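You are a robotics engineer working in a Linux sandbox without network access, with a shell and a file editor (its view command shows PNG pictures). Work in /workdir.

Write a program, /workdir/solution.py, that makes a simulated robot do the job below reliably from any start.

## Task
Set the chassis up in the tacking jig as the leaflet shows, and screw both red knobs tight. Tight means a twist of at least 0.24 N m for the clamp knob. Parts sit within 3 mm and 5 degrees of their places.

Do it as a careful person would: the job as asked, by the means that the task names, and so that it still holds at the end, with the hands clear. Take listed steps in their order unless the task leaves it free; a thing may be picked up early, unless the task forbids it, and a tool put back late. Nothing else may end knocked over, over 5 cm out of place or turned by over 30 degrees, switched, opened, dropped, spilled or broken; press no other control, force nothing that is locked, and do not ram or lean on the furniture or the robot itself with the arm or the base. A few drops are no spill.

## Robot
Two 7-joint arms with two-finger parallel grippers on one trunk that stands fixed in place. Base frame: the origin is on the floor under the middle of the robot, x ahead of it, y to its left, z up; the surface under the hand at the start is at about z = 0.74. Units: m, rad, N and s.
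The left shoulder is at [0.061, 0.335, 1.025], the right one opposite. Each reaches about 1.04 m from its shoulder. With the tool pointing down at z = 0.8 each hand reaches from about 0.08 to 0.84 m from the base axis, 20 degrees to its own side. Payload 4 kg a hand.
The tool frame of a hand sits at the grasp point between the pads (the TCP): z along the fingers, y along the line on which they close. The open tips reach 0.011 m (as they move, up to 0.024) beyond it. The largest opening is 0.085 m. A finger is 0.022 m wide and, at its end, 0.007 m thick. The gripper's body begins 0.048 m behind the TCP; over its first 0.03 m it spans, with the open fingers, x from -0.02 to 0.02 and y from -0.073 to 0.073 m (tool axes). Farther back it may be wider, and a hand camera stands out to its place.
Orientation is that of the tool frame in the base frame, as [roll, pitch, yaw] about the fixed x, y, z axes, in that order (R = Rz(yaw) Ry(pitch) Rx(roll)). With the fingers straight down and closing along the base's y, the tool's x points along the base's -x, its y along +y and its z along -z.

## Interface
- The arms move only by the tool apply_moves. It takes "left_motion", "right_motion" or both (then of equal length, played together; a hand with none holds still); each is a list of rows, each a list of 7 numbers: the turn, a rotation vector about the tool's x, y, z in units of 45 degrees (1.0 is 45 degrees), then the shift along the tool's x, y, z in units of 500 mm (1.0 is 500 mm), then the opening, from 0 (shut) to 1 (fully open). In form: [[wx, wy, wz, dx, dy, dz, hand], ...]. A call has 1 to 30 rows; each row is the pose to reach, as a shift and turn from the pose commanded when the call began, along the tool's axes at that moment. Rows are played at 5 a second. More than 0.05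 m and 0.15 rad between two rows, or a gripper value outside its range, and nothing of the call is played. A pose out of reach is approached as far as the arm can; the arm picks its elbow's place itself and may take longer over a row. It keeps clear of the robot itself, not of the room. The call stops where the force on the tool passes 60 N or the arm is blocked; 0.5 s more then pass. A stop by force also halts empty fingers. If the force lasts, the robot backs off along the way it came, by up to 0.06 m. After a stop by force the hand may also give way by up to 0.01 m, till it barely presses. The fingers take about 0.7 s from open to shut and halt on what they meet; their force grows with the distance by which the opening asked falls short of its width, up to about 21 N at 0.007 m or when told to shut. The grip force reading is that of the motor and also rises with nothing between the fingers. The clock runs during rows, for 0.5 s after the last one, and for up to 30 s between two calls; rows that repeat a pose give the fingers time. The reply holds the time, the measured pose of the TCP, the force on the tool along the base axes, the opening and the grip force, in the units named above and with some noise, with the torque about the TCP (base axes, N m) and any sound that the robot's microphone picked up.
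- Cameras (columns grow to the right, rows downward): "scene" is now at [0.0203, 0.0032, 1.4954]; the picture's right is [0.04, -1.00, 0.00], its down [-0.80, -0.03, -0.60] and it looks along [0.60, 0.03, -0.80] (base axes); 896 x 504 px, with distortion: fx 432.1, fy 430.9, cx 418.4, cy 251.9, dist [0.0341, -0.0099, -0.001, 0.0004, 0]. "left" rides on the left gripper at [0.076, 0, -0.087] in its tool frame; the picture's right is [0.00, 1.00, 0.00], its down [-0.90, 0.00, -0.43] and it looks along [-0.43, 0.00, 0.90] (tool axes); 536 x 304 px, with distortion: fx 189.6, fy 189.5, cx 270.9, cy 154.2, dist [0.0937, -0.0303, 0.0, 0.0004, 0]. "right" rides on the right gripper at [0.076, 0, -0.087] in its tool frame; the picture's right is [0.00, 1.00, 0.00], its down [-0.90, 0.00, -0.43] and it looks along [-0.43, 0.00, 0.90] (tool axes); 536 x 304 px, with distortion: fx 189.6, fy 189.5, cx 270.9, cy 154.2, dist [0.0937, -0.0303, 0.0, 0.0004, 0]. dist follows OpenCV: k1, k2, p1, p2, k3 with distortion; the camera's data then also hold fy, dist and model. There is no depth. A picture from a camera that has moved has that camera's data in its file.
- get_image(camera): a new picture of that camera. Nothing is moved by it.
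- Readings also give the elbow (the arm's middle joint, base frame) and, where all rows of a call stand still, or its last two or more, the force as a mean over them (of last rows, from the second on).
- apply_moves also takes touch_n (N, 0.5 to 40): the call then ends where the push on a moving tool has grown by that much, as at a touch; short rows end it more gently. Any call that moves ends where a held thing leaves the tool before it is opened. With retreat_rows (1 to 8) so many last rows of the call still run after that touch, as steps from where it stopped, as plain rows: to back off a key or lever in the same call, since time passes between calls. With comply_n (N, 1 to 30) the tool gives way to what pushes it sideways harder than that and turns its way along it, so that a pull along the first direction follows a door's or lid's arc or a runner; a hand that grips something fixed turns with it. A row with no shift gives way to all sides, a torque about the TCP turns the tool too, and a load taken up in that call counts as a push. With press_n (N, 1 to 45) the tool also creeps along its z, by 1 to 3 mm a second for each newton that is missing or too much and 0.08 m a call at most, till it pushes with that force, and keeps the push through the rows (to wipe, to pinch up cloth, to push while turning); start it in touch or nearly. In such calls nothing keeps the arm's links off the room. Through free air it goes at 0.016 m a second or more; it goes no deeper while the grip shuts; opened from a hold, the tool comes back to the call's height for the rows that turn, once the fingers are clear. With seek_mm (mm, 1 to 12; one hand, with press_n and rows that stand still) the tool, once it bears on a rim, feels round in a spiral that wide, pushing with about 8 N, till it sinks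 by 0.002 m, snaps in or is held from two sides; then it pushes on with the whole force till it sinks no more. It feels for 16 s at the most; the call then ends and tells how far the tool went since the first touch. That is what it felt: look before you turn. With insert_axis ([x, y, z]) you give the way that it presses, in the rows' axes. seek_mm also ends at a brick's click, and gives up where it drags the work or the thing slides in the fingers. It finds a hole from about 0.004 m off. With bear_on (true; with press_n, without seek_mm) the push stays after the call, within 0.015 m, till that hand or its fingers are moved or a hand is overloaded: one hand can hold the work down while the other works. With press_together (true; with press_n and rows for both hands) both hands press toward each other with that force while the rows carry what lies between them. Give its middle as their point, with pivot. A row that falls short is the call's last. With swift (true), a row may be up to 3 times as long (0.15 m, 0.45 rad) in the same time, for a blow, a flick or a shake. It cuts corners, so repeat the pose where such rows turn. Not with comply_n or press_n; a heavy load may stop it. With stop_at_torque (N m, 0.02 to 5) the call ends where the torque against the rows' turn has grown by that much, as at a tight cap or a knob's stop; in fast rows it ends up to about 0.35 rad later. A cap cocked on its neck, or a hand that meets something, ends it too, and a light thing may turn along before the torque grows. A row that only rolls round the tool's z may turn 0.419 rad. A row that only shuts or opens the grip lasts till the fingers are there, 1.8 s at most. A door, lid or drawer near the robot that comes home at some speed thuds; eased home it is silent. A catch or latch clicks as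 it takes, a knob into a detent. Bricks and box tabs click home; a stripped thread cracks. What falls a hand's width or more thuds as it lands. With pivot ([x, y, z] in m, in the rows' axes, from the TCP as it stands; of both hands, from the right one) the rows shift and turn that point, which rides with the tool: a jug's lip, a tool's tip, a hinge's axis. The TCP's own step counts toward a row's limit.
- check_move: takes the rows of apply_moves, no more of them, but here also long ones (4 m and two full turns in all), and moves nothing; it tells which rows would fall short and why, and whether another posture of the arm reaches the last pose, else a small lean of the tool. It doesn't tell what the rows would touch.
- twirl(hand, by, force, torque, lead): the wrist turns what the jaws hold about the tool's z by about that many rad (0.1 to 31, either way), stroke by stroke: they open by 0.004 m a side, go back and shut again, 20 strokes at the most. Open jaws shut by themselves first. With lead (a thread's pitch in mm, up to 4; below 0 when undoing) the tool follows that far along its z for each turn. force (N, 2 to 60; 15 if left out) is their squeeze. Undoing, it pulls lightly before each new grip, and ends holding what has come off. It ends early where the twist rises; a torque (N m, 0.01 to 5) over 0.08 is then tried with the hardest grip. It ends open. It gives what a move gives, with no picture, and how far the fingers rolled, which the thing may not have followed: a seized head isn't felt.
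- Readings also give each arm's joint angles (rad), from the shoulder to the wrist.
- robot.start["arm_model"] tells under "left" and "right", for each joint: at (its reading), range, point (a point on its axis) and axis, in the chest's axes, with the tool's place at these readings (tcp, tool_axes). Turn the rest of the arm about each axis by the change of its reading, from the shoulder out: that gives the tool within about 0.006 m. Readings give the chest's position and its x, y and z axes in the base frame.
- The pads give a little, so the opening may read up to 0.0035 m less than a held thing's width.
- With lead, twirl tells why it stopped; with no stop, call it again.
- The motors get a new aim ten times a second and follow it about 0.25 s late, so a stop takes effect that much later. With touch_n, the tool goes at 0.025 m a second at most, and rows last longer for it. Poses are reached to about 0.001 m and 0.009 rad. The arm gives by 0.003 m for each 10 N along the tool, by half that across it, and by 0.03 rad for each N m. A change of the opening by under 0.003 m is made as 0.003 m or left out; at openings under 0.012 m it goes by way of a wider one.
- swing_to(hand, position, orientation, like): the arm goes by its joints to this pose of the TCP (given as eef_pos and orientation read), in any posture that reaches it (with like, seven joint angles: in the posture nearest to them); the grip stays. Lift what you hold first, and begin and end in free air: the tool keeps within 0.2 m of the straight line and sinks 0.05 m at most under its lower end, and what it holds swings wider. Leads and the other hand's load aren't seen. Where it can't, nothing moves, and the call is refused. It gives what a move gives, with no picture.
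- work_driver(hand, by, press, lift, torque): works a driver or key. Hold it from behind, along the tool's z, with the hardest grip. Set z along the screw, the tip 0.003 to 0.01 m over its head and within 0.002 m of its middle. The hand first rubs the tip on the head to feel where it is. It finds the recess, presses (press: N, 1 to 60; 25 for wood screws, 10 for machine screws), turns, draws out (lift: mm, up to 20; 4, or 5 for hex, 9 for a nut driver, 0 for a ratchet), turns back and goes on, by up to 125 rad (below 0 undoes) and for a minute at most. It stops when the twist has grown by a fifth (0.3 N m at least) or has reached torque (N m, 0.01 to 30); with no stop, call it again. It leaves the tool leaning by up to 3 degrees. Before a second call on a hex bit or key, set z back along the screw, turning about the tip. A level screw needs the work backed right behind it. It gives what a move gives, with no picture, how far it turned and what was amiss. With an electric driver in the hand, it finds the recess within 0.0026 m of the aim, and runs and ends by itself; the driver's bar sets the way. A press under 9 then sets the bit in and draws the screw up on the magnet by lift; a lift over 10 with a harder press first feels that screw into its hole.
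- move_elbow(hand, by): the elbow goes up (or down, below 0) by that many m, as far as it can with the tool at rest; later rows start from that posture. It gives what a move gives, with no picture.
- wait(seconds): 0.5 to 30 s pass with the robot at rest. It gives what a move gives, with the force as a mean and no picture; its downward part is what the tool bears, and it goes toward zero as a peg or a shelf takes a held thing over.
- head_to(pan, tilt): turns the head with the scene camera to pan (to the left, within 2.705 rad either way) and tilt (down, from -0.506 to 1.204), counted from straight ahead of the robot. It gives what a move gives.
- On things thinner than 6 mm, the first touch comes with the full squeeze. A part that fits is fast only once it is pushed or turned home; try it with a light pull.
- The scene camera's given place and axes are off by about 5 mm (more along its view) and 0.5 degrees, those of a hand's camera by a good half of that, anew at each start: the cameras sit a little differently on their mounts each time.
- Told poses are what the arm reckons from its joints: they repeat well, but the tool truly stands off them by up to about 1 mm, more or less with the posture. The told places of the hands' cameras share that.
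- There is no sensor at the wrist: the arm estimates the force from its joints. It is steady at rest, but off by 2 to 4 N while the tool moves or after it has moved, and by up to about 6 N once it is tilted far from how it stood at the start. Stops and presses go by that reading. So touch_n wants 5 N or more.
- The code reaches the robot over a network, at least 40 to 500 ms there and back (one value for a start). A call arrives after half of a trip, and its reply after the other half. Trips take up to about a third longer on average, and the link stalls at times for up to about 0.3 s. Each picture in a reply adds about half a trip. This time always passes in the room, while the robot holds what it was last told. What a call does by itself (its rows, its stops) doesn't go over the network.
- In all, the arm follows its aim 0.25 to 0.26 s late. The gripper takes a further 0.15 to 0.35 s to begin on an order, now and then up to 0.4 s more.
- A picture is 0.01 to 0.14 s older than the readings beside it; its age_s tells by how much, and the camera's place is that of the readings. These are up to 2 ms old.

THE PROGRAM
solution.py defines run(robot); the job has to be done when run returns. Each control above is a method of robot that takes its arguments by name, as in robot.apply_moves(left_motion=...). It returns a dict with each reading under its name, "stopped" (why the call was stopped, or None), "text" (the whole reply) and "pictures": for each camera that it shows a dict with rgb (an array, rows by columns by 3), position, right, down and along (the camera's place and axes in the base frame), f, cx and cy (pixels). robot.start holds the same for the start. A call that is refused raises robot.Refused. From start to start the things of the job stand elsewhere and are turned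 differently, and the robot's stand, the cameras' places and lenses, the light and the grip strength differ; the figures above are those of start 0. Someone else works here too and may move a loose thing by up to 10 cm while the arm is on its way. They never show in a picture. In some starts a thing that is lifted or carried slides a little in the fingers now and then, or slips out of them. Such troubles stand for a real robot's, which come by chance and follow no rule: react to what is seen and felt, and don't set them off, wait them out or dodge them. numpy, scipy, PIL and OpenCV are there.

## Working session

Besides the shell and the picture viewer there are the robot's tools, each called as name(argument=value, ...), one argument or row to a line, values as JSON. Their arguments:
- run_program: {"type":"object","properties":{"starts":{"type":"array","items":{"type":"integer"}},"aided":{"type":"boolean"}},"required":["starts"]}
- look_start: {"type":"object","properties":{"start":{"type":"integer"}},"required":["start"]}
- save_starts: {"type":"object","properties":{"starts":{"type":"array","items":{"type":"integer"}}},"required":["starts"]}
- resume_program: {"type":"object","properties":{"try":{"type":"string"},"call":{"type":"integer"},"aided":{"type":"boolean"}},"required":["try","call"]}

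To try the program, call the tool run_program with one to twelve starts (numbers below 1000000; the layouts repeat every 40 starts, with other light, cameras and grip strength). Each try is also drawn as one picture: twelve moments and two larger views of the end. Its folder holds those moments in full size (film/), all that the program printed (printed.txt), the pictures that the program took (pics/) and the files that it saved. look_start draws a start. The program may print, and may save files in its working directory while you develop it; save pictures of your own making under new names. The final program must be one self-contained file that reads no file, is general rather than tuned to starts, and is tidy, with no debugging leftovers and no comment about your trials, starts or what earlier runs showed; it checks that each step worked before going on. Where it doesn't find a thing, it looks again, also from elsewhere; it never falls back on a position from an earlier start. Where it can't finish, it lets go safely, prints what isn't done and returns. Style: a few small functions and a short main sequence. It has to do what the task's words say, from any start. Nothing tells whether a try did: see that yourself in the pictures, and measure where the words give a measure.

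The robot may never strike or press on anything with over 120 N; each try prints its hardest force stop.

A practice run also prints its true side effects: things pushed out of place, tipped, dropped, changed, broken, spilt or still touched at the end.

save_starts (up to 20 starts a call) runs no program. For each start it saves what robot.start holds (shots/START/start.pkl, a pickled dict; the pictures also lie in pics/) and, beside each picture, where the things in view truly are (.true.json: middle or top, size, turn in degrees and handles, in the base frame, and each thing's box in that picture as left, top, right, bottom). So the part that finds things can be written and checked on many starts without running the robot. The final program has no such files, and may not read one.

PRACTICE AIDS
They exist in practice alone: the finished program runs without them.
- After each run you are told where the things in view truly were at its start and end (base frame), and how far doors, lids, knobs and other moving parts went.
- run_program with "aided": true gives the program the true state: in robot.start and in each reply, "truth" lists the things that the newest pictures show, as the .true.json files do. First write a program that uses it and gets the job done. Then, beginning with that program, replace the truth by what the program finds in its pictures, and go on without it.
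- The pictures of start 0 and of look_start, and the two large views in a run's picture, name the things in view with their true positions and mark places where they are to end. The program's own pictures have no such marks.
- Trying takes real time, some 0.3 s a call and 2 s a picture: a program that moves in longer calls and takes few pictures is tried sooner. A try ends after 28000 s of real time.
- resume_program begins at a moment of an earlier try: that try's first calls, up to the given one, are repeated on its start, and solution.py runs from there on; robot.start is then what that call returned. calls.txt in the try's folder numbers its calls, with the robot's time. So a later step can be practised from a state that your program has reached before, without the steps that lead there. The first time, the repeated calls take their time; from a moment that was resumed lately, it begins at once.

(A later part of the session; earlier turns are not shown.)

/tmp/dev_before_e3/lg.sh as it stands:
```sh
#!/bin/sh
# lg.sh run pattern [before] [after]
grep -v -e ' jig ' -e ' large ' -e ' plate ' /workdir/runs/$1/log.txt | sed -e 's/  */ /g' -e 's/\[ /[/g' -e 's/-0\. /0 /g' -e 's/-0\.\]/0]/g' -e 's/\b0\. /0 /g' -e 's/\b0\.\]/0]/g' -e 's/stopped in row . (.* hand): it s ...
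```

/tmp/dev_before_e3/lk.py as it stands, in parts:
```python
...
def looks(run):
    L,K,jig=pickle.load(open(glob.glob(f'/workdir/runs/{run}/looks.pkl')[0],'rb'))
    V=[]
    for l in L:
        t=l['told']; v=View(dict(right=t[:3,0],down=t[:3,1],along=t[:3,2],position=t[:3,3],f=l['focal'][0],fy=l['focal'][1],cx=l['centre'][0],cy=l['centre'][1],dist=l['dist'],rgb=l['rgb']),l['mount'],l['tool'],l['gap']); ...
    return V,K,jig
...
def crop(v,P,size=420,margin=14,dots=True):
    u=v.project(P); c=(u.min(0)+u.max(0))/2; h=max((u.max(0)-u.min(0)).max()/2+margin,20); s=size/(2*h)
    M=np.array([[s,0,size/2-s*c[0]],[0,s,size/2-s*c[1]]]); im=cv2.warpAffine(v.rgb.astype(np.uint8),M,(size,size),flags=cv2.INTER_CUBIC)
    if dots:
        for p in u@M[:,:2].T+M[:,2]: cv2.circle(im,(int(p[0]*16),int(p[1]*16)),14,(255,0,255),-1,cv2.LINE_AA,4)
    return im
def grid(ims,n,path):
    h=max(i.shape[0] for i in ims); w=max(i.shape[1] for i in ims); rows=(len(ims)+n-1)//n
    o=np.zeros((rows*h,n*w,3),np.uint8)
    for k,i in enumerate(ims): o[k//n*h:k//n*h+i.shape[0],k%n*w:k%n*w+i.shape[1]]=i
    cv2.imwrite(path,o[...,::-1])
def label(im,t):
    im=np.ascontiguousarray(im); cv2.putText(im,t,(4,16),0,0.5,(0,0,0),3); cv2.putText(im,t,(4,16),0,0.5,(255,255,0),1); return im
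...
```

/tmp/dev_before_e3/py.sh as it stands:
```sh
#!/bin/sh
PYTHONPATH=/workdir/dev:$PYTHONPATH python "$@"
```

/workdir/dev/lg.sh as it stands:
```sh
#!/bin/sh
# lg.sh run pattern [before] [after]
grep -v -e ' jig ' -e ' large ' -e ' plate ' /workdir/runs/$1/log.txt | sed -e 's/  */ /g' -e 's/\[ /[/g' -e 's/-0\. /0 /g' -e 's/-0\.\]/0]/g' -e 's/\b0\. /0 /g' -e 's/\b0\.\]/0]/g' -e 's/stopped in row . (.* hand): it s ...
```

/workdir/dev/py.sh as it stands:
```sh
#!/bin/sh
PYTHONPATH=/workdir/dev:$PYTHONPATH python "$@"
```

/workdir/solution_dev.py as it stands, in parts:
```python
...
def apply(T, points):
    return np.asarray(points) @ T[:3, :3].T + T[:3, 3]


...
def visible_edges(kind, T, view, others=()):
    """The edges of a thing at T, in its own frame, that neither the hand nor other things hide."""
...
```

View /workdir/runs/031_start97/film.png

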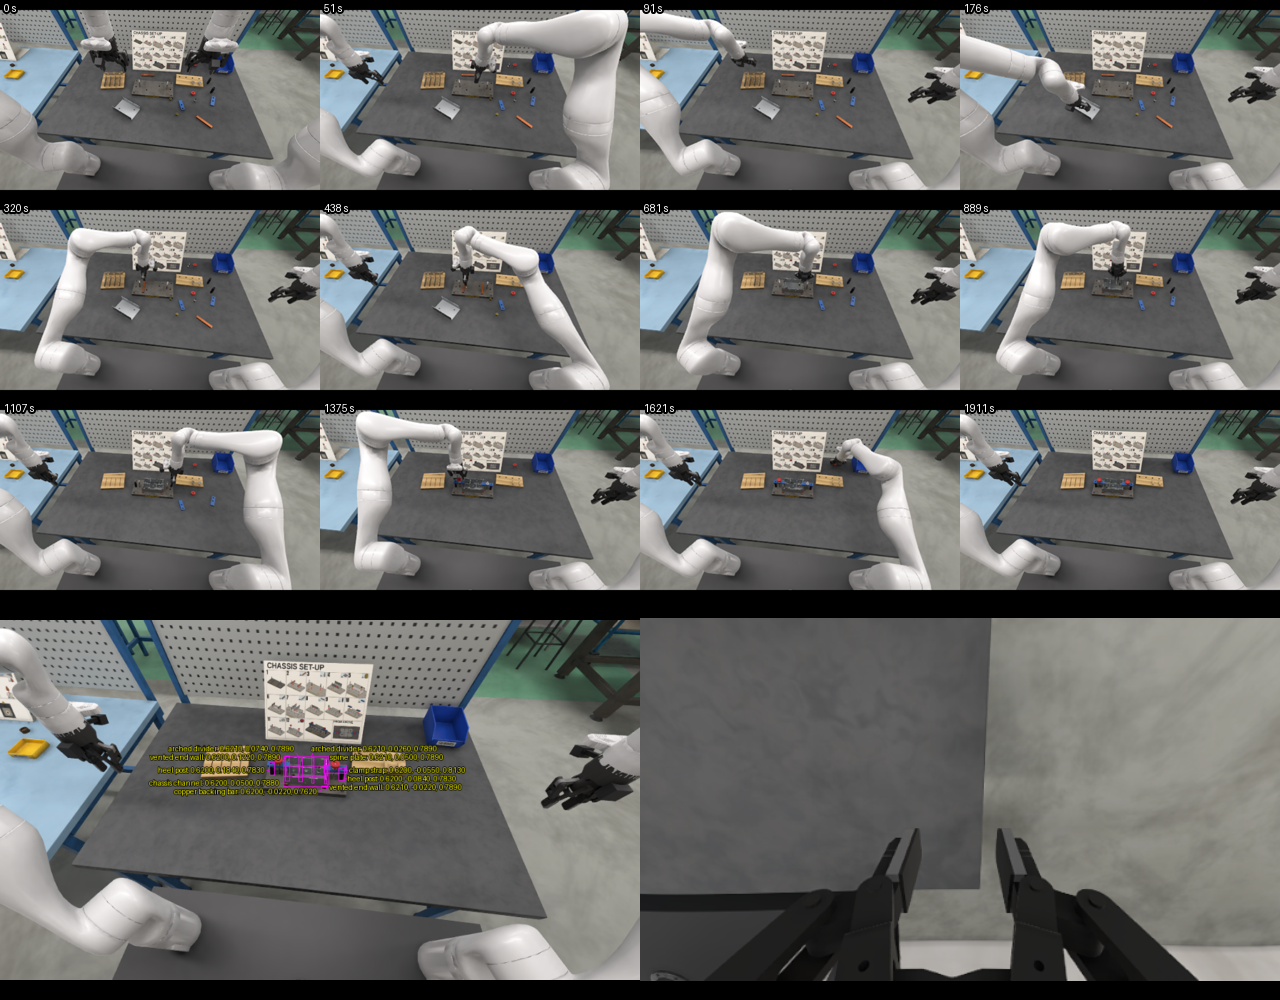

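run_program(
  starts=[45,47,49,50,55,58,62,64,65,66,78,79],
)

```text
start 45: the program ran to its end; ended at 3150 s after 1085 calls; force stops 0; side effects: none; picture: runs/032_start45/film.png
truly, at the start (base frame, m): chassis channel middle [0.416, 0.31, 0.76], turned 85.0 degrees; spine plate middle [0.73, 0.354, 0.767], turned -103.0 degrees; vented end wall middle [0.661, 0.429, 0.767], turned -13.0 degrees; arched divider middle [0.644, 0.355, 0.767], turned -13.0 degrees; arched divider middle [0.635, 0.318, 0.767], turned -13.0 degrees; vented end wall middle [0.653, 0.392, 0.767], turned -13.0 degrees; copper backing bar middle [0.856, -0.301, 0.746], turned -169.0 degrees; locating pin middle [0.634, -0.158, 0.748], turned 30.0 degrees; weld boss middle [0.827, -0.312, 0.748], turned -77.0 degrees; heel post middle [0.767, 0.089, 0.775], turned -161.0 degrees; clamp strap middle [0.586, -0.31, 0.745], turned -64.0 degrees; thick washer middle [0.701, -0.265, 0.768], turned -87.0 degrees; copper backing bar middle [0.535, -0.17, 0.746], turned 132.0 degrees; locating pin middle [0.917, -0.183, 0.762], turned -78.0 degrees; weld boss middle [0.724, -0.383, 0.748], turned 41.0 degrees; heel post middle [0.618, -0.166, 0.775], turned -62.0 degrees
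truly, at the end (base frame, m): chassis channel middle [0.297, -0.064, 0.76], turned 49.0 degrees; spine plate middle [0.73, 0.354, 0.767], turned -103.0 degrees; vented end wall middle [0.661, 0.429, 0.767], turned -13.0 degrees; arched divider middle [0.644, 0.355, 0.767], turned -13.0 degrees; arched divider middle [0.635, 0.318, 0.767], turned -13.0 degrees; vented end wall middle [0.653, 0.392, 0.767], turned -13.0 degrees; copper backing bar middle [0.62, -0.022, 0.762], turned -90.0 degrees; locating pin middle [0.596, 0.102, 0.767], turned -125.0 degrees; weld boss middle [0.827, -0.312, 0.748], turned -77.0 degrees; heel post middle [0.767, 0.089, 0.775], turned -161.0 degrees; clamp strap middle [0.586, -0.31, 0.745], turned -64.0 degrees; thick washer middle [0.701, -0.265, 0.768], turned -87.0 degrees; copper backing bar middle [0.62, 0.122, 0.762], turned 90.0 degrees; locating pin middle [0.644, 0.002, 0.77], turned -101.0 degrees; weld boss middle [0.724, -0.383, 0.748], turned 41.0 degrees; heel post middle [0.482, 0.043, 0.775], turned -32.0 degrees
Looking again: the channel did not go into its seat
Looking again: the channel did not go into its seat
Looking again: the channel slipped out of the fingers
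Looking again: the channel did not go into its seat
Looking again: the channel did not go into its seat
Looking again: the channel did not go into its seat
Looking again: the channel did not go into its seat
Looking again: the channel did not go into its seat
Looking again: the channel did not go into its seat
Looking again: the channel did not go into its seat
Looking again: the channel did not go into its seat
Looking again: the channel slipped out of the fingers
Not in place: channel, boss, boss, wall, wall, divider, divider, spine, post, post, strap, strap, washer, washer, knob, knob
placed 4 jig [621.1  49.6]

start 47: the program ran to its end; ended at 1643 s after 582 calls; force stops 0; side effects: none; picture: runs/032_start47/film.png
truly, at the start (base frame, m): chassis channel middle [0.393, 0.097, 0.76], turned -154.0 degrees; spine plate middle [0.74, 0.284, 0.767], turned -68.0 degrees; vented end wall middle [0.641, 0.305, 0.767], turned 22.0 degrees; arched divider middle [0.669, 0.234, 0.767], turned 22.0 degrees; arched divider middle [0.684, 0.199, 0.767], turned 22.0 degrees; vented end wall middle [0.655, 0.269, 0.767], turned 22.0 degrees; copper backing bar middle [0.941, -0.352, 0.746], turned -141.0 degrees; locating pin middle [0.866, -0.308, 0.762], turned -53.0 degrees; weld boss middle [0.41, -0.328, 0.748], turned -176.0 degrees; heel post middle [0.78, -0.177, 0.775], turned 147.0 degrees; clamp strap middle [0.434, -0.24, 0.745], turned -157.0 degrees; thick washer middle [0.641, -0.393, 0.768], turned -70.0 degrees; copper backing bar middle [0.767, -0.057, 0.746], turned 166.0 degrees; locating pin middle [0.693, -0.555, 0.762], turned -112.0 degrees; weld boss middle [0.49, -0.259, 0.748], turned 22.0 degrees; heel post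 middle [0.802, -0.346, 0.775], turned -32.0 degrees
truly, at the end (base frame, m): chassis channel middle [0.62, -0.051, 0.788], turned -90.0 degrees; spine plate middle [0.621, -0.05, 0.789], turned -90.0 degrees; vented end wall middle [0.621, -0.122, 0.789], turned 0.0 degrees; arched divider middle [0.621, -0.074, 0.789], turned 0.0 degrees; arched divider middle [0.62, -0.026, 0.789], turned 0.0 degrees; vented end wall middle [0.62, 0.022, 0.789], turned 0.0 degrees; copper backing bar middle [0.62, -0.122, 0.762], turned -90.0 degrees; locating pin middle [0.596, -0.002, 0.77], turned 8.0 degrees; weld boss middle [0.644, -0.098, 0.778], turned -160.0 degrees; heel post middle [0.62, 0.084, 0.783], turned -138.0 degrees; clamp strap middle [0.62, 0.055, 0.813], turned 90.0 degrees; copper backing bar middle [0.62, 0.022, 0.762], turned 90.0 degrees; locating pin middle [0.644, -0.098, 0.77], turned -7.0 degrees; weld boss middle [0.596, -0.003, 0.778], turned -89.0 degrees; heel post middle [0.62, -0.184, 0.783], turned 28.0 degrees; clamp strap middle [0.62, -0.154, 0.813], turned -90.0 degrees
The chassis is set up and both knobs are tight.
placed 20 jig [620.42 -51.33]

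start 49: the program ran to its end; ended at 3973 s after 1332 calls; force stops 0; side effects: none; picture: runs/032_start49/film.png
truly, at the start (base frame, m): chassis channel middle [0.373, 0.108, 0.76], turned 47.0 degrees; spine plate middle [0.734, 0.406, 0.767], turned -123.0 degrees; vented end wall middle [0.695, 0.499, 0.767], turned -33.0 degrees; arched divider middle [0.654, 0.436, 0.767], turned -33.0 degrees; arched divider middle [0.633, 0.404, 0.767], turned -33.0 degrees; vented end wall middle [0.674, 0.468, 0.767], turned -33.0 degrees; copper backing bar middle [0.425, -0.028, 0.746], turned -103.0 degrees; locating pin middle [0.492, 0.114, 0.748], turned 90.0 degrees; weld boss middle [0.543, -0.328, 0.748], turned 2.0 degrees; heel post middle [0.782, 0.156, 0.775], turned 1.0 degrees; clamp strap middle [0.424, -0.105, 0.745], turned 32.0 degrees; thick washer middle [0.692, -0.237, 0.768], turned -86.0 degrees; copper backing bar middle [0.6, -0.258, 0.746], turned 16.0 degrees; locating pin middle [0.311, -0.158, 0.762], turned 77.0 degrees; weld boss middle [0.651, 0.147, 0.768], turned 26.0 degrees; heel post middle [0.729, -0.09, 0.775], turned 73.0 degrees
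truly, at the end (base frame, m): chassis channel middle [0.62, 0.1, 0.788], turned 90.0 degrees; spine plate middle [0.621, 0.101, 0.789], turned 90.0 degrees; vented end wall middle [0.621, 0.028, 0.789], turned 0.0 degrees; arched divider middle [0.621, 0.076, 0.789], turned 0.0 degrees; arched divider middle [0.621, 0.124, 0.789], turned 0.0 degrees; vented end wall middle [0.62, 0.172, 0.789], turned 0.0 degrees; copper backing bar middle [0.62, 0.172, 0.762], turned -90.0 degrees; locating pin middle [0.596, 0.148, 0.77], turned -49.0 degrees; weld boss middle [0.644, 0.052, 0.778], turned -89.0 degrees; heel post middle [0.62, 0.234, 0.783], turned -45.0 degrees; clamp strap middle [0.621, 0.205, 0.813], turned 90.0 degrees; copper backing bar middle [0.62, 0.028, 0.762], turned 90.0 degrees; locating pin middle [0.644, 0.052, 0.77], turned 47.0 degrees; weld boss middle [0.596, 0.148, 0.778], turned 60.0 degrees; heel post middle [0.62, -0.034, 0.783], turned 133.0 degrees; clamp strap middle [0.62, -0.005, 0.813], turned -90.0 degrees
Looking again: the pin is no longer where it was
Looking again: the pin is no longer where it was
Looking again: the pin is no longer where it was
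Looking again: the pin is no longer where it was
Looking again: the pin is no longer where it was
Looking again: the fingers did not get hold of the pin
Looking again: the pin is no longer where it was
Looking again: the pin is no longer where it was
Looking again: the strap slipped out of the fingers
Looking again: the washer had too little room around it
The chassis is set up and both knobs are tight.
placed 20 jig [619.15 100.37]

start 50: the program ran to its end; ended at 1581 s after 608 calls; force stops 0; side effects: none; picture: runs/032_start50/film.png
truly, at the start (base frame, m): chassis channel middle [0.513, 0.224, 0.76], turned 92.0 degrees; spine plate middle [0.789, 0.344, 0.767], turned -79.0 degrees; vented end wall middle [0.696, 0.384, 0.767], turned 11.0 degrees; arched divider middle [0.71, 0.31, 0.767], turned 11.0 degrees; arched divider middle [0.717, 0.272, 0.767], turned 11.0 degrees; vented end wall middle [0.703, 0.347, 0.767], turned 11.0 degrees; copper backing bar middle [0.483, -0.062, 0.746], turned -102.0 degrees; locating pin middle [0.532, 0.067, 0.762], turned 97.0 degrees; weld boss middle [0.648, 0.071, 0.765], turned 44.0 degrees; heel post middle [0.92, -0.355, 0.775], turned 3.0 degrees; clamp strap middle [0.516, -0.296, 0.745], turned -147.0 degrees; thick washer middle [0.749, -0.326, 0.768], turned -90.0 degrees; copper backing bar middle [0.537, -0.173, 0.746], turned -132.0 degrees; locating pin middle [0.564, -0.442, 0.762], turned 145.0 degrees; weld boss middle [0.648, -0.041, 0.768], turned 120.0 degrees; heel post middle [0.608, -0.489, 0.775], turned 148.0 degrees
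truly, at the end (base frame, m): chassis channel middle [0.67, 0.0, 0.788], turned 90.0 degrees; spine plate middle [0.671, 0.0, 0.789], turned -90.0 degrees; vented end wall middle [0.671, -0.072, 0.789], turned 0.0 degrees; arched divider middle [0.671, -0.024, 0.789], turned 0.0 degrees; arched divider middle [0.671, 0.024, 0.789], turned 0.0 degrees; vented end wall middle [0.671, 0.072, 0.789], turned 0.0 degrees; copper backing bar middle [0.67, 0.072, 0.762], turned -90.0 degrees; locating pin middle [0.646, 0.048, 0.77], turned 36.0 degrees; weld boss middle [0.694, -0.048, 0.778], turned 73.0 degrees; heel post middle [0.67, 0.134, 0.783], turned 48.0 degrees; clamp strap middle [0.671, 0.104, 0.813], turned 90.0 degrees; copper backing bar middle [0.67, -0.072, 0.762], turned -90.0 degrees; locating pin middle [0.694, -0.048, 0.77], turned -110.0 degrees; weld boss middle [0.646, 0.048, 0.778], turned 166.0 degrees; heel post middle [0.67, -0.134, 0.783], turned -107.0 degrees; clamp strap middle [0.67, -0.104, 0.813], turned -90.0 degrees
The chassis is set up and both knobs are tight.
placed 20 jig [670.69  -0.22]

start 55: the program ran to its end; ended at 1791 s after 584 calls; force stops 0; side effects: none; picture: runs/032_start55/film.png
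truly, at the start (base frame, m): chassis channel middle [0.368, 0.248, 0.76], turned -31.0 degrees; spine plate middle [0.718, 0.344, 0.767], turned -93.0 degrees; vented end wall middle [0.637, 0.405, 0.767], turned -3.0 degrees; arched divider middle [0.633, 0.329, 0.767], turned -3.0 degrees; arched divider middle [0.631, 0.291, 0.767], turned -3.0 degrees; vented end wall middle [0.635, 0.367, 0.767], turned -3.0 degrees; copper backing bar middle [0.547, -0.225, 0.746], turned 124.0 degrees; locating pin middle [0.568, -0.415, 0.762], turned 66.0 degrees; weld boss middle [0.763, -0.318, 0.766], turned 105.0 degrees; heel post middle [0.581, -0.46, 0.775], turned 129.0 degrees; clamp strap middle [0.54, -0.343, 0.745], turned 38.0 degrees; thick washer middle [0.678, -0.252, 0.768], turned -84.0 degrees; copper backing bar middle [0.438, -0.026, 0.746], turned -7.0 degrees; locating pin middle [0.382, -0.415, 0.762], turned 112.0 degrees; weld boss middle [0.468, -0.227, 0.748], turned -98.0 degrees; heel post middle [0.716, -0.406, 0.775], turned -129.0 degrees
truly, at the end (base frame, m): chassis channel middle [0.62, 0.051, 0.788], turned -90.0 degrees; spine plate middle [0.62, 0.051, 0.789], turned 90.0 degrees; vented end wall middle [0.62, -0.021, 0.789], turned 0.0 degrees; arched divider middle [0.62, 0.027, 0.789], turned 0.0 degrees; arched divider middle [0.62, 0.075, 0.789], turned 0.0 degrees; vented end wall middle [0.62, 0.123, 0.789], turned 0.0 degrees; copper backing bar middle [0.62, -0.022, 0.762], turned 90.0 degrees; locating pin middle [0.596, 0.098, 0.77], turned -158.0 degrees; weld boss middle [0.643, 0.002, 0.778], turned 120.0 degrees; heel post middle [0.62, -0.084, 0.783], turned -126.0 degrees; clamp strap middle [0.621, 0.155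, 0.813], turned 90.0 degrees; copper backing bar middle [0.62, 0.122, 0.762], turned 90.0 degrees; locating pin middle [0.644, 0.002, 0.77], turned -140.0 degrees; weld boss middle [0.596, 0.099, 0.778], turned -15.0 degrees; heel post middle [0.62, 0.184, 0.783], turned -39.0 degrees; clamp strap middle [0.62, -0.055, 0.813], turned -91.0 degrees
Looking again: the fingers did not get hold of the strap
The chassis is set up and both knobs are tight.
placed 20 jig [620.16  50.06]

start 58: the program ran to its end; ended at 1730 s after 598 calls; force stops 0; side effects: none; picture: runs/032_start58/film.png
truly, at the start (base frame, m): chassis channel middle [0.397, 0.1, 0.76], turned -141.0 degrees; spine plate middle [0.792, 0.286, 0.767], turned -83.0 degrees; vented end wall middle [0.702, 0.333, 0.767], turned 7.0 degrees; arched divider middle [0.711, 0.257, 0.767], turned 7.0 degrees; arched divider middle [0.715, 0.22, 0.767], turned 7.0 degrees; vented end wall middle [0.706, 0.295, 0.767], turned 7.0 degrees; copper backing bar middle [0.388, -0.141, 0.746], turned 79.0 degrees; locating pin middle [0.493, -0.456, 0.762], turned -149.0 degrees; weld boss middle [0.483, -0.249, 0.748], turned 78.0 degrees; heel post middle [0.481, -0.136, 0.775], turned -20.0 degrees; clamp strap middle [0.373, -0.341, 0.745], turned 118.0 degrees; thick washer middle [0.699, -0.376, 0.768], turned -90.0 degrees; copper backing bar middle [0.757, -0.169, 0.746], turned -16.0 degrees; locating pin middle [0.678, -0.238, 0.767], turned 154.0 degrees; weld boss middle [0.558, -0.296, 0.748], turned -166.0 degrees; heel post middle [0.439, -0.192, 0.775], turned -10.0 degrees
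truly, at the end (base frame, m): chassis channel middle [0.62, -0.051, 0.788], turned -89.0 degrees; spine plate middle [0.621, -0.051, 0.789], turned -90.0 degrees; vented end wall middle [0.621, -0.123, 0.789], turned 1.0 degrees; arched divider middle [0.621, -0.075, 0.789], turned 1.0 degrees; arched divider middle [0.621, -0.027, 0.789], turned 1.0 degrees; vented end wall middle [0.62, 0.022, 0.789], turned 1.0 degrees; copper backing bar middle [0.62, -0.122, 0.762], turned 90.0 degrees; weld boss middle [0.596, -0.003, 0.778], turned 90.0 degrees; heel post middle [0.62, 0.084, 0.783], turned -65.0 degrees; clamp strap middle [0.619, -0.155, 0.813], turned -90.0 degrees; thick washer middle [0.62, 0.054, 0.82], turned -60.0 degrees; copper backing bar middle [0.62, 0.022, 0.762], turned -90.0 degrees; locating pin middle [0.596, -0.002, 0.77], turned -123.0 degrees; heel post middle [0.62, -0.184, 0.783], turned 65.0 degrees; clamp strap middle [0.619, 0.055, 0.813], turned 90.0 degrees; clamp knob middle [0.62, -0.154, 0.832], turned 97.0 degrees
The chassis is set up and both knobs are tight.
placed 20 jig [617.83 -50.53]

start 62: the program ran to its end; ended at 1589 s after 574 calls; force stops 0; side effects: none; picture: runs/032_start62/film.png
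truly, at the start (base frame, m): chassis channel middle [0.494, 0.316, 0.76], turned 178.0 degrees; spine plate middle [0.826, 0.45, 0.767], turned -89.0 degrees; vented end wall middle [0.741, 0.506, 0.767], turned 1.0 degrees; arched divider middle [0.743, 0.43, 0.767], turned 1.0 degrees; arched divider middle [0.743, 0.392, 0.767], turned 1.0 degrees; vented end wall middle [0.742, 0.468, 0.767], turned 1.0 degrees; copper backing bar middle [0.529, 0.18, 0.746], turned 143.0 degrees; locating pin middle [0.792, 0.296, 0.762], turned 153.0 degrees; weld boss middle [0.604, -0.252, 0.748], turned -128.0 degrees; heel post middle [0.774, -0.344, 0.775], turned -36.0 degrees; clamp strap middle [0.535, -0.206, 0.745], turned 119.0 degrees; thick washer middle [0.773, -0.213, 0.768], turned -78.0 degrees; copper backing bar middle [0.679, -0.426, 0.746], turned 94.0 degrees; locating pin middle [0.516, 0.076, 0.762], turned 39.0 degrees; weld boss middle [0.744, -0.003, 0.768], turned 138.0 degrees; heel post middle [0.812, 0.059, 0.775], turned 131.0 degrees
truly, at the end (base frame, m): chassis channel middle [0.72, 0.1, 0.788], turned 90.0 degrees; spine plate middle [0.721, 0.1, 0.789], turned 90.0 degrees; vented end wall middle [0.721, 0.028, 0.789], turned 0.0 degrees; arched divider middle [0.721, 0.076, 0.789], turned 0.0 degrees; arched divider middle [0.721, 0.124, 0.789], turned 0.0 degrees; vented end wall middle [0.72, 0.172, 0.789], turned 0.0 degrees; copper backing bar middle [0.72, 0.172, 0.762], turned 90.0 degrees; locating pin middle [0.696, 0.148, 0.77], turned -122.0 degrees; weld boss middle [0.744, 0.052, 0.778], turned -112.0 degrees; heel post middle [0.72, -0.034, 0.783], turned 24.0 degrees; clamp strap middle [0.72, -0.006, 0.813],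 turned -90.0 degrees; copper backing bar middle [0.72, 0.028, 0.762], turned 90.0 degrees; locating pin middle [0.744, 0.052, 0.77], turned -8.0 degrees; weld boss middle [0.696, 0.148, 0.778], turned -120.0 degrees; heel post middle [0.72, 0.234, 0.783], turned 86.0 degrees; clamp strap middle [0.721, 0.205, 0.813], turned 90.0 degrees
The chassis is set up and both knobs are tight.
placed 20 jig [720.37 100.04]

start 64: the program ran to its end; ended at 1982 s after 646 calls; force stops 0; side effects: none; picture: runs/032_start64/film.png
truly, at the start (base frame, m): chassis channel middle [0.415, 0.072, 0.76], turned 23.0 degrees; spine plate middle [0.838, 0.335, 0.767], turned -93.0 degrees; vented end wall middle [0.757, 0.396, 0.767], turned -3.0 degrees; arched divider middle [0.753, 0.32, 0.767], turned -3.0 degrees; arched divider middle [0.751, 0.282, 0.767], turned -3.0 degrees; vented end wall middle [0.755, 0.358, 0.767], turned -3.0 degrees; copper backing bar middle [0.694, -0.47, 0.746], turned -81.0 degrees; locating pin middle [0.701, -0.217, 0.767], turned -162.0 degrees; weld boss middle [0.582, 0.064, 0.748], turned 89.0 degrees; heel post middle [0.799, -0.184, 0.775], turned -60.0 degrees; clamp strap middle [0.571, -0.244, 0.745], turned 72.0 degrees; thick washer middle [0.719, -0.348, 0.768], turned -98.0 degrees; copper backing bar middle [0.491, -0.056, 0.746], turned -110.0 degrees; locating pin middle [0.636, -0.389, 0.762], turned -178.0 degrees; weld boss middle [0.544, -0.337, 0.748], turned -154.0 degrees; heel post middle [1.016, -0.308, 0.775], turned 38.0 degrees
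truly, at the end (base frame, m): chassis channel middle [0.67, 0.0, 0.788], turned 90.0 degrees; spine plate middle [0.671, 0.001, 0.789], turned 90.0 degrees; vented end wall middle [0.671, -0.072, 0.789], turned 0.0 degrees; arched divider middle [0.671, -0.023, 0.789], turned 0.0 degrees; arched divider middle [0.671, 0.025, 0.789], turned 0.0 degrees; vented end wall middle [0.67, 0.072, 0.789], turned 0.0 degrees; copper backing bar middle [0.67, -0.072, 0.762], turned -90.0 degrees; locating pin middle [0.646, 0.048, 0.77], turned 104.0 degrees; weld boss middle [0.646, 0.048, 0.778], turned 104.0 degrees; heel post middle [0.67, 0.134, 0.783], turned 15.0 degrees; clamp strap middle [0.67, 0.104, 0.813], turned 90.0 degrees; copper backing bar middle [0.67, 0.072, 0.762], turned -90.0 degrees; locating pin middle [0.694, -0.048, 0.77], turned -82.0 degrees; weld boss middle [0.694, -0.048, 0.778], turned -138.0 degrees; heel post middle [0.67, -0.134, 0.783], turned -22.0 degrees; clamp strap middle [0.67, -0.105, 0.813], turned -90.0 degrees
Looking again: the fingers did not get hold of the pin
The chassis is set up and both knobs are tight.
placed 20 jig [669.35  -0.63]

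start 65: the program did not end by itself; ended at 923 s after 378 calls; force stops 0; side effects: none; picture: runs/032_start65/film.png
truly, at the start (base frame, m): chassis channel middle [0.391, 0.395, 0.76], turned -96.0 degrees; spine plate middle [0.754, 0.379, 0.767], turned -94.0 degrees; vented end wall middle [0.673, 0.442, 0.767], turned -4.0 degrees; arched divider middle [0.669, 0.366, 0.767], turned -4.0 degrees; arched divider middle [0.666, 0.328, 0.767], turned -4.0 degrees; vented end wall middle [0.671, 0.404, 0.767], turned -4.0 degrees; copper backing bar middle [0.569, -0.244, 0.746], turned -166.0 degrees; locating pin middle [0.898, -0.188, 0.762], turned -167.0 degrees; weld boss middle [0.475, -0.333, 0.76], turned -6.0 degrees; heel post middle [0.813, -0.199, 0.775], turned -160.0 degrees; clamp strap middle [0.48, 0.013, 0.745], turned -168.0 degrees; thick washer middle [0.699, -0.226, 0.768], turned -90.0 degrees; copper backing bar middle [0.447, -0.346, 0.746], turned -73.0 degrees; locating pin middle [0.577, -0.109, 0.762], turned 167.0 degrees; weld boss middle [0.656, -0.023, 0.768], turned -179.0 degrees; heel post middle [0.633, -0.171, 0.749], turned -88.0 degrees
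truly, at the end (base frame, m): chassis channel middle [0.619, 0.1, 0.788], turned 91.0 degrees; spine plate middle [0.754, 0.379, 0.767], turned -94.0 degrees; vented end wall middle [0.668, 0.373, 0.774], turned -4.0 degrees; arched divider middle [0.669, 0.364, 0.767], turned -4.0 degrees; arched divider middle [0.666, 0.328, 0.767], turned -3.0 degrees; vented end wall middle [0.619, 0.172, 0.789], turned 1.0 degrees; copper backing bar middle [0.62, 0.172, 0.762], turned -90.0 degrees; weld boss middle [0.595, 0.148, 0.778], turned 85.0 degrees; heel post middle [0.813, -0.199, 0.775], turned -160.0 degrees; clamp strap middle [0.48, 0.013, 0.745], turned -168.0 degrees; thick washer middle [0.699, -0.226, 0.768], turned -90.0 degrees; copper backing bar middle [0.62, 0.028, 0.762], turned -90.0 degrees; locating pin middle [0.595, 0.148, 0.77], turned 124.0 degrees; weld boss middle [0.644, 0.052, 0.778], turned -134.0 degrees; heel post middle [0.633, -0.171, 0.749], turned -88.0 degrees; clamp strap middle [0.459, -0.103, 0.745], turned 135.0 degrees
Looking again: the fingers did not get hold of the bar
Looking again: the wall slipped out of the fingers

start 66: the program ran to its end; ended at 1648 s after 559 calls; force stops 0; side effects: none; picture: runs/032_start66/film.png
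truly, at the start (base frame, m): chassis channel middle [0.537, 0.27, 0.76], turned -80.0 degrees; spine plate middle [0.812, 0.266, 0.767], turned -94.0 degrees; vented end wall middle [0.732, 0.329, 0.767], turned -4.0 degrees; arched divider middle [0.727, 0.253, 0.767], turned -4.0 degrees; arched divider middle [0.724, 0.215, 0.767], turned -4.0 degrees; vented end wall middle [0.73, 0.291, 0.767], turned -4.0 degrees; copper backing bar middle [0.473, -0.021, 0.746], turned -150.0 degrees; locating pin middle [0.79, -0.16, 0.762], turned 91.0 degrees; weld boss middle [0.576, 0.022, 0.764], turned -173.0 degrees; heel post middle [0.479, -0.171, 0.775], turned 109.0 degrees; clamp strap middle [0.358, -0.092, 0.745], turned -101.0 degrees; thick washer middle [0.699, -0.376, 0.768], turned -90.0 degrees; copper backing bar middle [0.547, -0.332, 0.746], turned -103.0 degrees; locating pin middle [0.719, -0.533, 0.762], turned -70.0 degrees; weld boss middle [0.479, -0.128, 0.748], turned 120.0 degrees; heel post middle [0.812, -0.412, 0.775], turned 113.0 degrees
truly, at the end (base frame, m): chassis channel middle [0.62, -0.05, 0.788], turned -90.0 degrees; spine plate middle [0.62, -0.05, 0.789], turned -91.0 degrees; vented end wall middle [0.62, -0.122, 0.789], turned 0.0 degrees; arched divider middle [0.62, -0.074, 0.789], turned 0.0 degrees; arched divider middle [0.621, -0.026, 0.789], turned 0.0 degrees; vented end wall middle [0.621, 0.022, 0.789], turned 0.0 degrees; copper backing bar middle [0.62, 0.022, 0.762], turned -90.0 degrees; locating pin middle [0.596, -0.002, 0.77], turned 168.0 degrees; heel post middle [0.62, 0.084, 0.783], turned 65.0 degrees; clamp strap middle [0.62, 0.055, 0.813], turned 90.0 degrees; copper backing bar middle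 [0.62, -0.122, 0.762], turned -90.0 degrees; weld boss middle [0.596, -0.002, 0.778], turned 75.0 degrees; heel post middle [0.62, -0.184, 0.783], turned 173.0 degrees; clamp strap middle [0.62, -0.155, 0.813], turned -89.0 degrees; clamp knob middle [0.62, 0.054, 0.832], turned -2.0 degrees; clamp knob middle [0.62, -0.154, 0.832], turned 86.0 degrees
The chassis is set up and both knobs are tight.
placed 20 jig [620.86 -49.78]

start 78: the program ran to its end; ended at 1561 s after 611 calls; force stops 0; side effects: none; picture: runs/032_start78/film.png
truly, at the start (base frame, m): chassis channel middle [0.355, 0.263, 0.76], turned -24.0 degrees; spine plate middle [0.754, 0.38, 0.767], turned -75.0 degrees; vented end wall middle [0.659, 0.414, 0.767], turned 15.0 degrees; arched divider middle [0.678, 0.34, 0.767], turned 15.0 degrees; arched divider middle [0.688, 0.303, 0.767], turned 15.0 degrees; vented end wall middle [0.668, 0.377, 0.767], turned 15.0 degrees; copper backing bar middle [0.852, -0.275, 0.746], turned 159.0 degrees; locating pin middle [0.76, 0.063, 0.762], turned -142.0 degrees; weld boss middle [0.471, -0.153, 0.748], turned 147.0 degrees; heel post middle [0.467, -0.063, 0.775], turned 96.0 degrees; clamp strap middle [0.463, 0.091, 0.745], turned -152.0 degrees; thick washer middle [0.699, -0.276, 0.768], turned -90.0 degrees; copper backing bar middle [0.774, -0.413, 0.746], turned 131.0 degrees; locating pin middle [0.573, -0.154, 0.762], turned -62.0 degrees; weld boss middle [0.836, -0.317, 0.76], turned -68.0 degrees; heel post middle [0.769, -0.131, 0.775], turned 83.0 degrees
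truly, at the end (base frame, m): chassis channel middle [0.621, 0.05, 0.788], turned -90.0 degrees; spine plate middle [0.622, 0.049, 0.789], turned -90.0 degrees; vented end wall middle [0.622, -0.022, 0.789], turned 0.0 degrees; arched divider middle [0.621, 0.026, 0.789], turned 0.0 degrees; arched divider middle [0.621, 0.074, 0.789], turned 0.0 degrees; vented end wall middle [0.621, 0.122, 0.789], turned 0.0 degrees; copper backing bar middle [0.62, 0.122, 0.762], turned -90.0 degrees; locating pin middle [0.596, 0.098, 0.77], turned -36.0 degrees; weld boss middle [0.645, 0.002, 0.778], turned 177.0 degrees; heel post middle [0.62, 0.184, 0.783], turned 51.0 degrees; clamp strap middle [0.621, 0.155, 0.813], turned 90.0 degrees; copper backing bar middle [0.62, -0.022, 0.762], turned 90.0 degrees; locating pin middle [0.644, 0.002, 0.77], turned 11.0 degrees; weld boss middle [0.596, 0.098, 0.778], turned 25.0 degrees; heel post middle [0.62, -0.084, 0.783], turned 128.0 degrees; clamp strap middle [0.62, -0.055, 0.813], turned -90.0 degrees
The chassis is set up and both knobs are tight.
placed 20 jig [619.24  49.01]

start 79: the program ran to its end; ended at 1595 s after 582 calls; force stops 0; side effects: none; picture: runs/032_start79/film.png
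truly, at the start (base frame, m): chassis channel middle [0.487, 0.276, 0.76], turned 94.0 degrees; spine plate middle [0.756, 0.299, 0.767], turned -91.0 degrees; vented end wall middle [0.673, 0.358, 0.767], turned -1.0 degrees; arched divider middle [0.672, 0.282, 0.767], turned -1.0 degrees; arched divider middle [0.671, 0.244, 0.767], turned -1.0 degrees; vented end wall middle [0.673, 0.32, 0.767], turned -1.0 degrees; copper backing bar middle [0.654, -0.397, 0.746], turned -8.0 degrees; locating pin middle [0.607, -0.275, 0.762], turned -76.0 degrees; weld boss middle [0.503, -0.107, 0.748], turned -28.0 degrees; heel post middle [0.371, -0.205, 0.775], turned 5.0 degrees; clamp strap middle [0.46, -0.402, 0.745], turned -20.0 degrees; thick washer middle [0.731, -0.31, 0.768], turned -100.0 degrees; copper backing bar middle [0.729, -0.524, 0.746], turned -49.0 degrees; locating pin middle [0.883, -0.396, 0.762], turned 33.0 degrees; weld boss middle [0.708, -0.497, 0.748], turned -143.0 degrees; heel post middle [0.903, -0.226, 0.775], turned -168.0 degrees
truly, at the end (base frame, m): chassis channel middle [0.669, -0.001, 0.788], turned 90.0 degrees; spine plate middle [0.669, -0.001, 0.789], turned -90.0 degrees; vented end wall middle [0.669, -0.073, 0.789], turned 0.0 degrees; arched divider middle [0.669, -0.025, 0.789], turned 0.0 degrees; arched divider middle [0.669, 0.023, 0.789], turned 0.0 degrees; vented end wall middle [0.669, 0.071, 0.789], turned 0.0 degrees; copper backing bar middle [0.67, 0.072, 0.762], turned -90.0 degrees; locating pin middle [0.646, 0.048, 0.77], turned 13.0 degrees; weld boss middle [0.645, 0.048, 0.778], turned 32.0 degrees; heel post middle [0.67, -0.134, 0.783], turned 80.0 degrees; clamp strap middle [0.67, -0.105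, 0.813], turned -90.0 degrees; copper backing bar middle [0.67, -0.072, 0.762], turned -90.0 degrees; locating pin middle [0.694, -0.048, 0.77], turned 110.0 degrees; weld boss middle [0.693, -0.048, 0.778], turned 15.0 degrees; heel post middle [0.67, 0.134, 0.783], turned -123.0 degrees; clamp strap middle [0.671, 0.104, 0.813], turned 91.0 degrees
The chassis is set up and both knobs are tight.
placed 20 jig [670.65  -1.12]
```

```bash
cd /workdir/dev; cat ../runs/032_start65/printed.txt; ls -la ../runs/032_start65 | head; tail -5 ../runs/032_start65/log.txt | cut -c1-200; tail -3 ../runs/032_start65/calls.txt; free -m; dmesg 2>/dev/null | tail -5; grep END ../runs/032*/log.txt
```

```text
Looking again: the fingers did not get hold of the bar
Looking again: the wall slipped out of the fingers
total 1520
drwxr-xr-x  4 agent agent    4096 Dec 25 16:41 .
drwxr-xr-x 90 agent agent    4096 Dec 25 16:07 ..
-rw-r--r--  1 agent agent    8699 Jan  1  1970 calls.txt
drwxr-xr-x  2 agent agent    4096 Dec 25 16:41 film
-rw-r--r--  1 agent agent 1398094 Jan  1  1970 film.png
-rw-r--r--  1 agent agent   10072 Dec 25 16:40 log.txt
drwxr-xr-x  2 agent agent   12288 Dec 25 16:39 pics
-rw-r--r--  1 agent agent     106 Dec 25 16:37 printed.txt
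-rw-r--r--  1 agent agent  101854 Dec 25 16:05 solution.py
[96] gap 0.0021 [0.1 1.4 1.8]
[96] TROUBLE the wall slipped out of the fingers 864.8 809.0
[100] ASKEW wall 0.68 [611.09 383.96 782.46] [ 0.    0.17 -0.99] True trace [667.28 402.39 758.  ] 
[104] ASKEW wall 0.76 [638.03 247.9  741.39] [-0.    0.28  0.96] True trace [654.3  299.39 758.  ] 
[104] DRAW wall [638.03 247.9  741.39] [-10.35  38.64   0.  ] -345.3346
376 920.6 s get_image
377 923.0 s apply_moves
378 923.2 s get_image
               total        used        free      shared  buff/cache   available
Mem:            3984         371        3420          13         432        3613
Swap:              0           0           0
../runs/032_start45/log.txt:[344] END 5202 cpu 1028
../runs/032_start47/log.txt:[140] END 2724 cpu 240
../runs/032_start49/log.txt:[424] END 5519 cpu 1267
../runs/032_start50/log.txt:[140] END 2655 cpu 208
../runs/032_start55/log.txt:[140] END 3053 cpu 315
../runs/032_start58/log.txt:[146] END 3079 cpu 242
../runs/032_start62/log.txt:[136] END 2632 cpu 218
../runs/032_start64/log.txt:[154] END 3048 cpu 251
../runs/032_start66/log.txt:[136] END 2684 cpu 208
../runs/032_start78/log.txt:[152] END 2619 cpu 222
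../runs/032_start79/log.txt:[138] END 2750 cpu 212
```

```bash
cd /workdir/dev; ./lg.sh 032_start45 'pin' 0 7 | grep -v -e small -e '^--' | head -70 | cut -c1-190
```

```text
[36] close pin 0.61 [0.92 -0.18 0.76] 0; 0.42 [0.63 -0.16 0.75] 90; 0.33 [0.36 0.26 0.75] 91;
[38] again bar 0.85 [-0.19 -0.67 0.45] tilt 0 2 
[38] PLAN bar right 1.29 lean [7.5 7.5] head 42 [-24. 0 6.5] swing 0 from [0.54 -0.17 0.75] to [0.62 0.12 0.76] seat 246.7
[38] down [0.22 0.34 0.36] None
[38] gap 0.016 [-0.1 -0.8 1.4]
[39] hold 0.89 [0.38 0.08 0 ][0 0 0.1] 0.016 
[40] hold 0.91 [0.04 -0.02 0 ][0 0 0] 0.016 
[40] lower [0.07 0.56 -0.19] [-0.17 0.28 0.23] [-0.9 -0.5 2.9] False
[50] again pin 0.53 [-1.53 3.98 -0.13] tilt 90 2 
[50] PLAN pin right 3.0 lean [-30. 60.] head 120 [0 0 12.5] swing 0 from [0.63 -0.15 0.75] to [0.41 0.06 0.74] stop 441.8
[50] down [0.02 -0.05 -0.49] None
[50] gap 0.0156 [1. -2. -0.5]
[50] lower [-0.15 -0.26 3.59] [-0.17 -0.2 0.21] [1.1 -0.7 0.3] True
[52] again pin 0.42 [-1.88 -1.47 0 ] tilt 0 2 
[52] PLAN pin right 0.17 lean [0 0] head 45 [0 0 13.5] swing 0 from [0.41 0.06 0.76] to [0.6 0.1 0.75] seat 481.1
[52] down [-0.29 0.1 -0.55] None
[52] gap 0.016 [-1. -1.1 1.9]
[53] hold 0.43 [0.23 0.01 0 ][0 0 0] 0.016 
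[54] hold 0.53 [0.14 -0.15 4.27][0 0.2 0 ] 0.016 
[54] lower [-0.17 -0.62 -2.74] [-0.2 -0.08 0.28] [-0.3 -0.6 0 ] False
[56] SEAT pin 0.55 [-1.41 -0.63 0.42][0.1 0.3 0 ] | 0.71 [-2.02 -0.75 4.99][-7.6 4.9 0 ] 
[58] again pin 0.7 [0.1 -0.68 -0.17] tilt 0 2 
[58] PLAN pin right 2.23 lean [37.5 37.5] head 45 [-2.83 -2.83 8.5 ] swing 0 from [0.92 -0.18 0.76] to [0.41 0.06 0.74] stop 517.2
[58] down [0.15 0.25 0.16] None
[58] gap 0.0156 [-0.1 0.4 2. ]
[58] lower [0.62 0.93 -0.37] [0.21 -0.19 -0.08] [-0.7 -1.5 3.4] False
[60] again pin 0.65 [1.45 0.09 -0.36] tilt 0 2 
[60] PLAN pin right 0.18 lean [0 0] head 45 [0 0 13.5] swing 0 from [0.41 0.06 0.76] to [0.64 0 0.75] seat 549.2
[60] down [0.29 0.33 -0.06] None
[60] gap 0.016 [-0.1 -1.4 0.1]
[61] hold 0.75 [-0.12 0 0 ][0 0 0] 0.016 
[62] hold 0.76 [-0.08 -0.01 0 ][0 0 0] 0.016 
[62] lower [0.09 0.22 -0.31] [0.14 0.24 0.02] [-0.5 -0.5 3.9] False
[64] SEAT pin 0.93 [-0.64 0.08 -0.59][-0.3 0.2 0 ] | 0.95 [-0.74 -0.05 -1.21][-0.4 0.8 0 ] 
[66] again channel 0.9 [-1.31 -1.22 -0.06] tilt 0 2 
[66] PLAN channel right 0.13 lean [4. 4.] head 85 [0 49. 15.] swing 0 from [0.42 0.31 0.76] to [0.62 0.05 0.77] seat 583.7
[66] down [-0.19 -0.01 -0.17] None
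[66] gap 0.002 [-0.4 -1.3 0.5]
[67] hold 0.9 [-0.31 -0.09 1.07][1.1 0.1 0.4] 0.002 
[68] hold 0.9 [0.04 -0.06 -0.09][0.1 0 0 ] 0.002 
[68] lower [0.28 -0.82 14.58] [0.44 0.05 -0.47] [-0.4 -0.2 -2.8] True
```

```bash
cd /workdir/dev; ./lg.sh 032_start49 'pin' | grep -v -e '^--' | cut -c1-170 | head -50; cat > t34.py <<'EOF'
from lk import *
V,K,jig=looks('032_start45'); ims=[]
for i,kind,T,tag in K:
    if kind=='pin' and i<64:
        P=apply(T,visible_edges(kind,T,V[i])[:,:3])
        ims+=[label(crop(V[i],P,300,dots=False),f'{i+1} {tag}'),crop(V[i],P,300)]
grid(ims,6,'/workdir/v/a.png')
EOF
./py.sh t34.py
```

```text
[30] small pin 0.62 [0.31 -0.16 0.76] 0; 0.49 [0.49 0.11 0.75] 90; 0.37 [0.69 -0.29 0.78] 0;
[38] close pin 0.73 [0.31 -0.16 0.76] 0; 0.53 [0.49 0.12 0.75] 90; 0.49 [0.7 -0.29 0.78] 0; 0.47 [0.69 -0.24 0.79] 0;
[50] again pin 0.63 [0.03 -0.24 0.25] tilt 90 2 
[50] PLAN pin left 0.04 lean [0 0] head 0 [0 -4. 16.5] swing 0 from [0.49 0.11 0.75] to [0.52 -0.04 0.75] stop 457.9
[52] again pin 0.53 [1.14 -1.65 -0.05] tilt 90 2 
[52] PLAN pin left 6.58 lean [45. -45.] head 29 [0 4. 9.5] swing 30 from [0.5 -0.04 0.75] to [0.41 -0.01 0.74] stop 491.8
[54] again pin 0.01 [7.5 6. 0 ] tilt 0 2 
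[54] TROUBLE the pin is no longer where it was 521.1 447.6
[76] small pin 0.65 [0.31 -0.16 0.76] 0; 0.50 [0.43 0.05 0.75] 90; 0.34 [0.46 0.13 0.76] 8;
[84] close pin 0.76 [0.31 -0.16 0.76] 0; 0.52 [0.43 0.05 0.75] 90; 0.50 [0.7 -0.29 0.78] 0;
[84] again pin 0.0 [-12. -12. 14.02] tilt 0 0 
[84] TROUBLE the pin is no longer where it was 697.0 703.8
[104] small pin 0.46 [0.69 -0.28 0.78] 0; 0.42 [0.69 -0.23 0.78] 0; 0.33 [0.36 0.02 0.76] 0;
[112] close pin 0.51 [0.7 -0.29 0.78] 0; 0.50 [0.69 -0.24 0.79] 0;
[116] again pin 0.15 [8.33 0.93 -7.88] tilt 0 2 
[116] TROUBLE the pin is no longer where it was 897.0 932.6
[140] small pin 0.64 [0.31 -0.16 0.76] 0; 0.34 [0.3 0.09 0.76] 0; 0.32 [0.62 -0.01 0.78] 0;
[148] close pin 0.72 [0.31 -0.16 0.76] 0;
[156] ASKEW pin 0.51 [692.52 -291.81 780.69] [-0.02 0.01 1. ] True trace [697.68 -290.12 769.77] 
[160] ASKEW pin 0.47 [696.93 -285.75 782.56] [0.01 0.02 1. ] True trace [694.25 -238.37 766. ] 
[164] again pin 0.11 [-3.25 1.32 -4.59] tilt 1 2 
[164] TROUBLE the pin is no longer where it was 1181.3 1323.9
[168] ASKEW pin 0.3 [672.67 -289.71 747.17] [0.13 0.81 -0.57] True trace [692.52 -291.81 766. ] 
[188] small pin 0.65 [0.31 -0.16 0.76] 0; 0.33 [0.43 0.05 0.75] 90; 0.32 [0.36 0.02 0.76] 0;
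[196] close pin 0.75 [0.31 -0.16 0.76] 0; 0.32 [0.43 0.05 0.75] 102; 0.26 [0.3 0.1 0.78] 96;
[198] again pin 0.56 [1.24 -0.5 0.21] tilt 90 2 
[198] PLAN pin right 5.4 lean [52.5 -37.5] head 158 [0 4. 8.5] swing 15 from [0.43 0.05 0.75] to [0.35 -0.06 0.74] stop 1567.1
[200] again pin 0.09 [11.19 13.55 -14.04] tilt 90 2 
[200] TROUBLE the pin is no longer where it was 1613.8 1603.1
[220] small pin 0.49 [0.39 -0.03 0.75] 90; 0.33 [0.36 0.02 0.76] 8; 0.31 [0.46 0.13 0.76] 7;
[228] close pin 0.60 [0.49 -0.03 0.76] 0; 0.47 [0.39 -0.04 0.75] 102; 0.24 [0.37 0.03 0.75] 102;
[230] again pin 0.4 [-2.2 -4.64 -0.14] tilt 0 2 
[230] PLAN pin left 0.3 lean [0 0] head -45 [2.83 -2.83 13.5 ] swing 0 from [0.49 -0.03 0.76] to [0.6 0.15 0.75] seat 1812.7
[230] TROUBLE the fingers did not get hold of the pin 1824.3 1802.1
[234] ASKEW pin 0.6 [485.56 -30.57 753.83] [-0.05 0 1. ] True trace [487.33 -32.12 743.63] 
[256] small pin 0.62 [0.31 -0.16 0.76] 0; 0.50 [0.39 -0.03 0.75] 90; 0.36 [0.3 0.09 0.76] 0;
[260] again pin 0.04 [0 0 0] tilt 3 2 
[260] TROUBLE the pin is no longer where it was 2055.9 2019.9
[264] ASKEW pin 0.51 [421.83 -22.45 760.69] [-0.05 0.03 1. ] True trace [485.56 -30.57 740. ] 
[268] again pin 0.04 [0 0 0] tilt 4 2 
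[268] TROUBLE the pin is no longer where it was 2143.5 2108.6
[272] ASKEW pin 0.59 [348.21 -50.9 752.6 ] [0.16 0.29 0.94] True trace [421.83 -22.45 740. ] 
[290] small pin 0.66 [0.31 -0.16 0.76] 0; 0.47 [0.37 -0.03 0.75] 90; 0.33 [0.36 0.02 0.76] 0;
[298] close pin 0.75 [0.31 -0.16 0.76] 0; 0.47 [0.37 -0.03 0.75] 90; 0.33 [0.28 0.09 0.76] 6;
[310] again pin 0.63 [0.94 1.25 0.31] tilt 90 2 
[310] PLAN pin left 0.22 lean [0 0] head -106 [0 -4. 16.5] swing 0 from [0.37 -0.03 0.75] to [0.49 0.11 0.75] stop 2455.5
[312] again pin 0.58 [-0.79 -1.48 -0.06] tilt 90 2 
[314] again pin 0.6 [0.01 0 0.01] tilt 90 2 
[314] PLAN pin right 5.75 lean [45. -45.] head 102 [0 4. 9.5] swing 15 from [0.49 0.09 0.75] to [0.41 -0.01 0.74] stop 2525.4
[316] again pin 0.66 [-3.5 2.66 -0.16] tilt 0 2 
```

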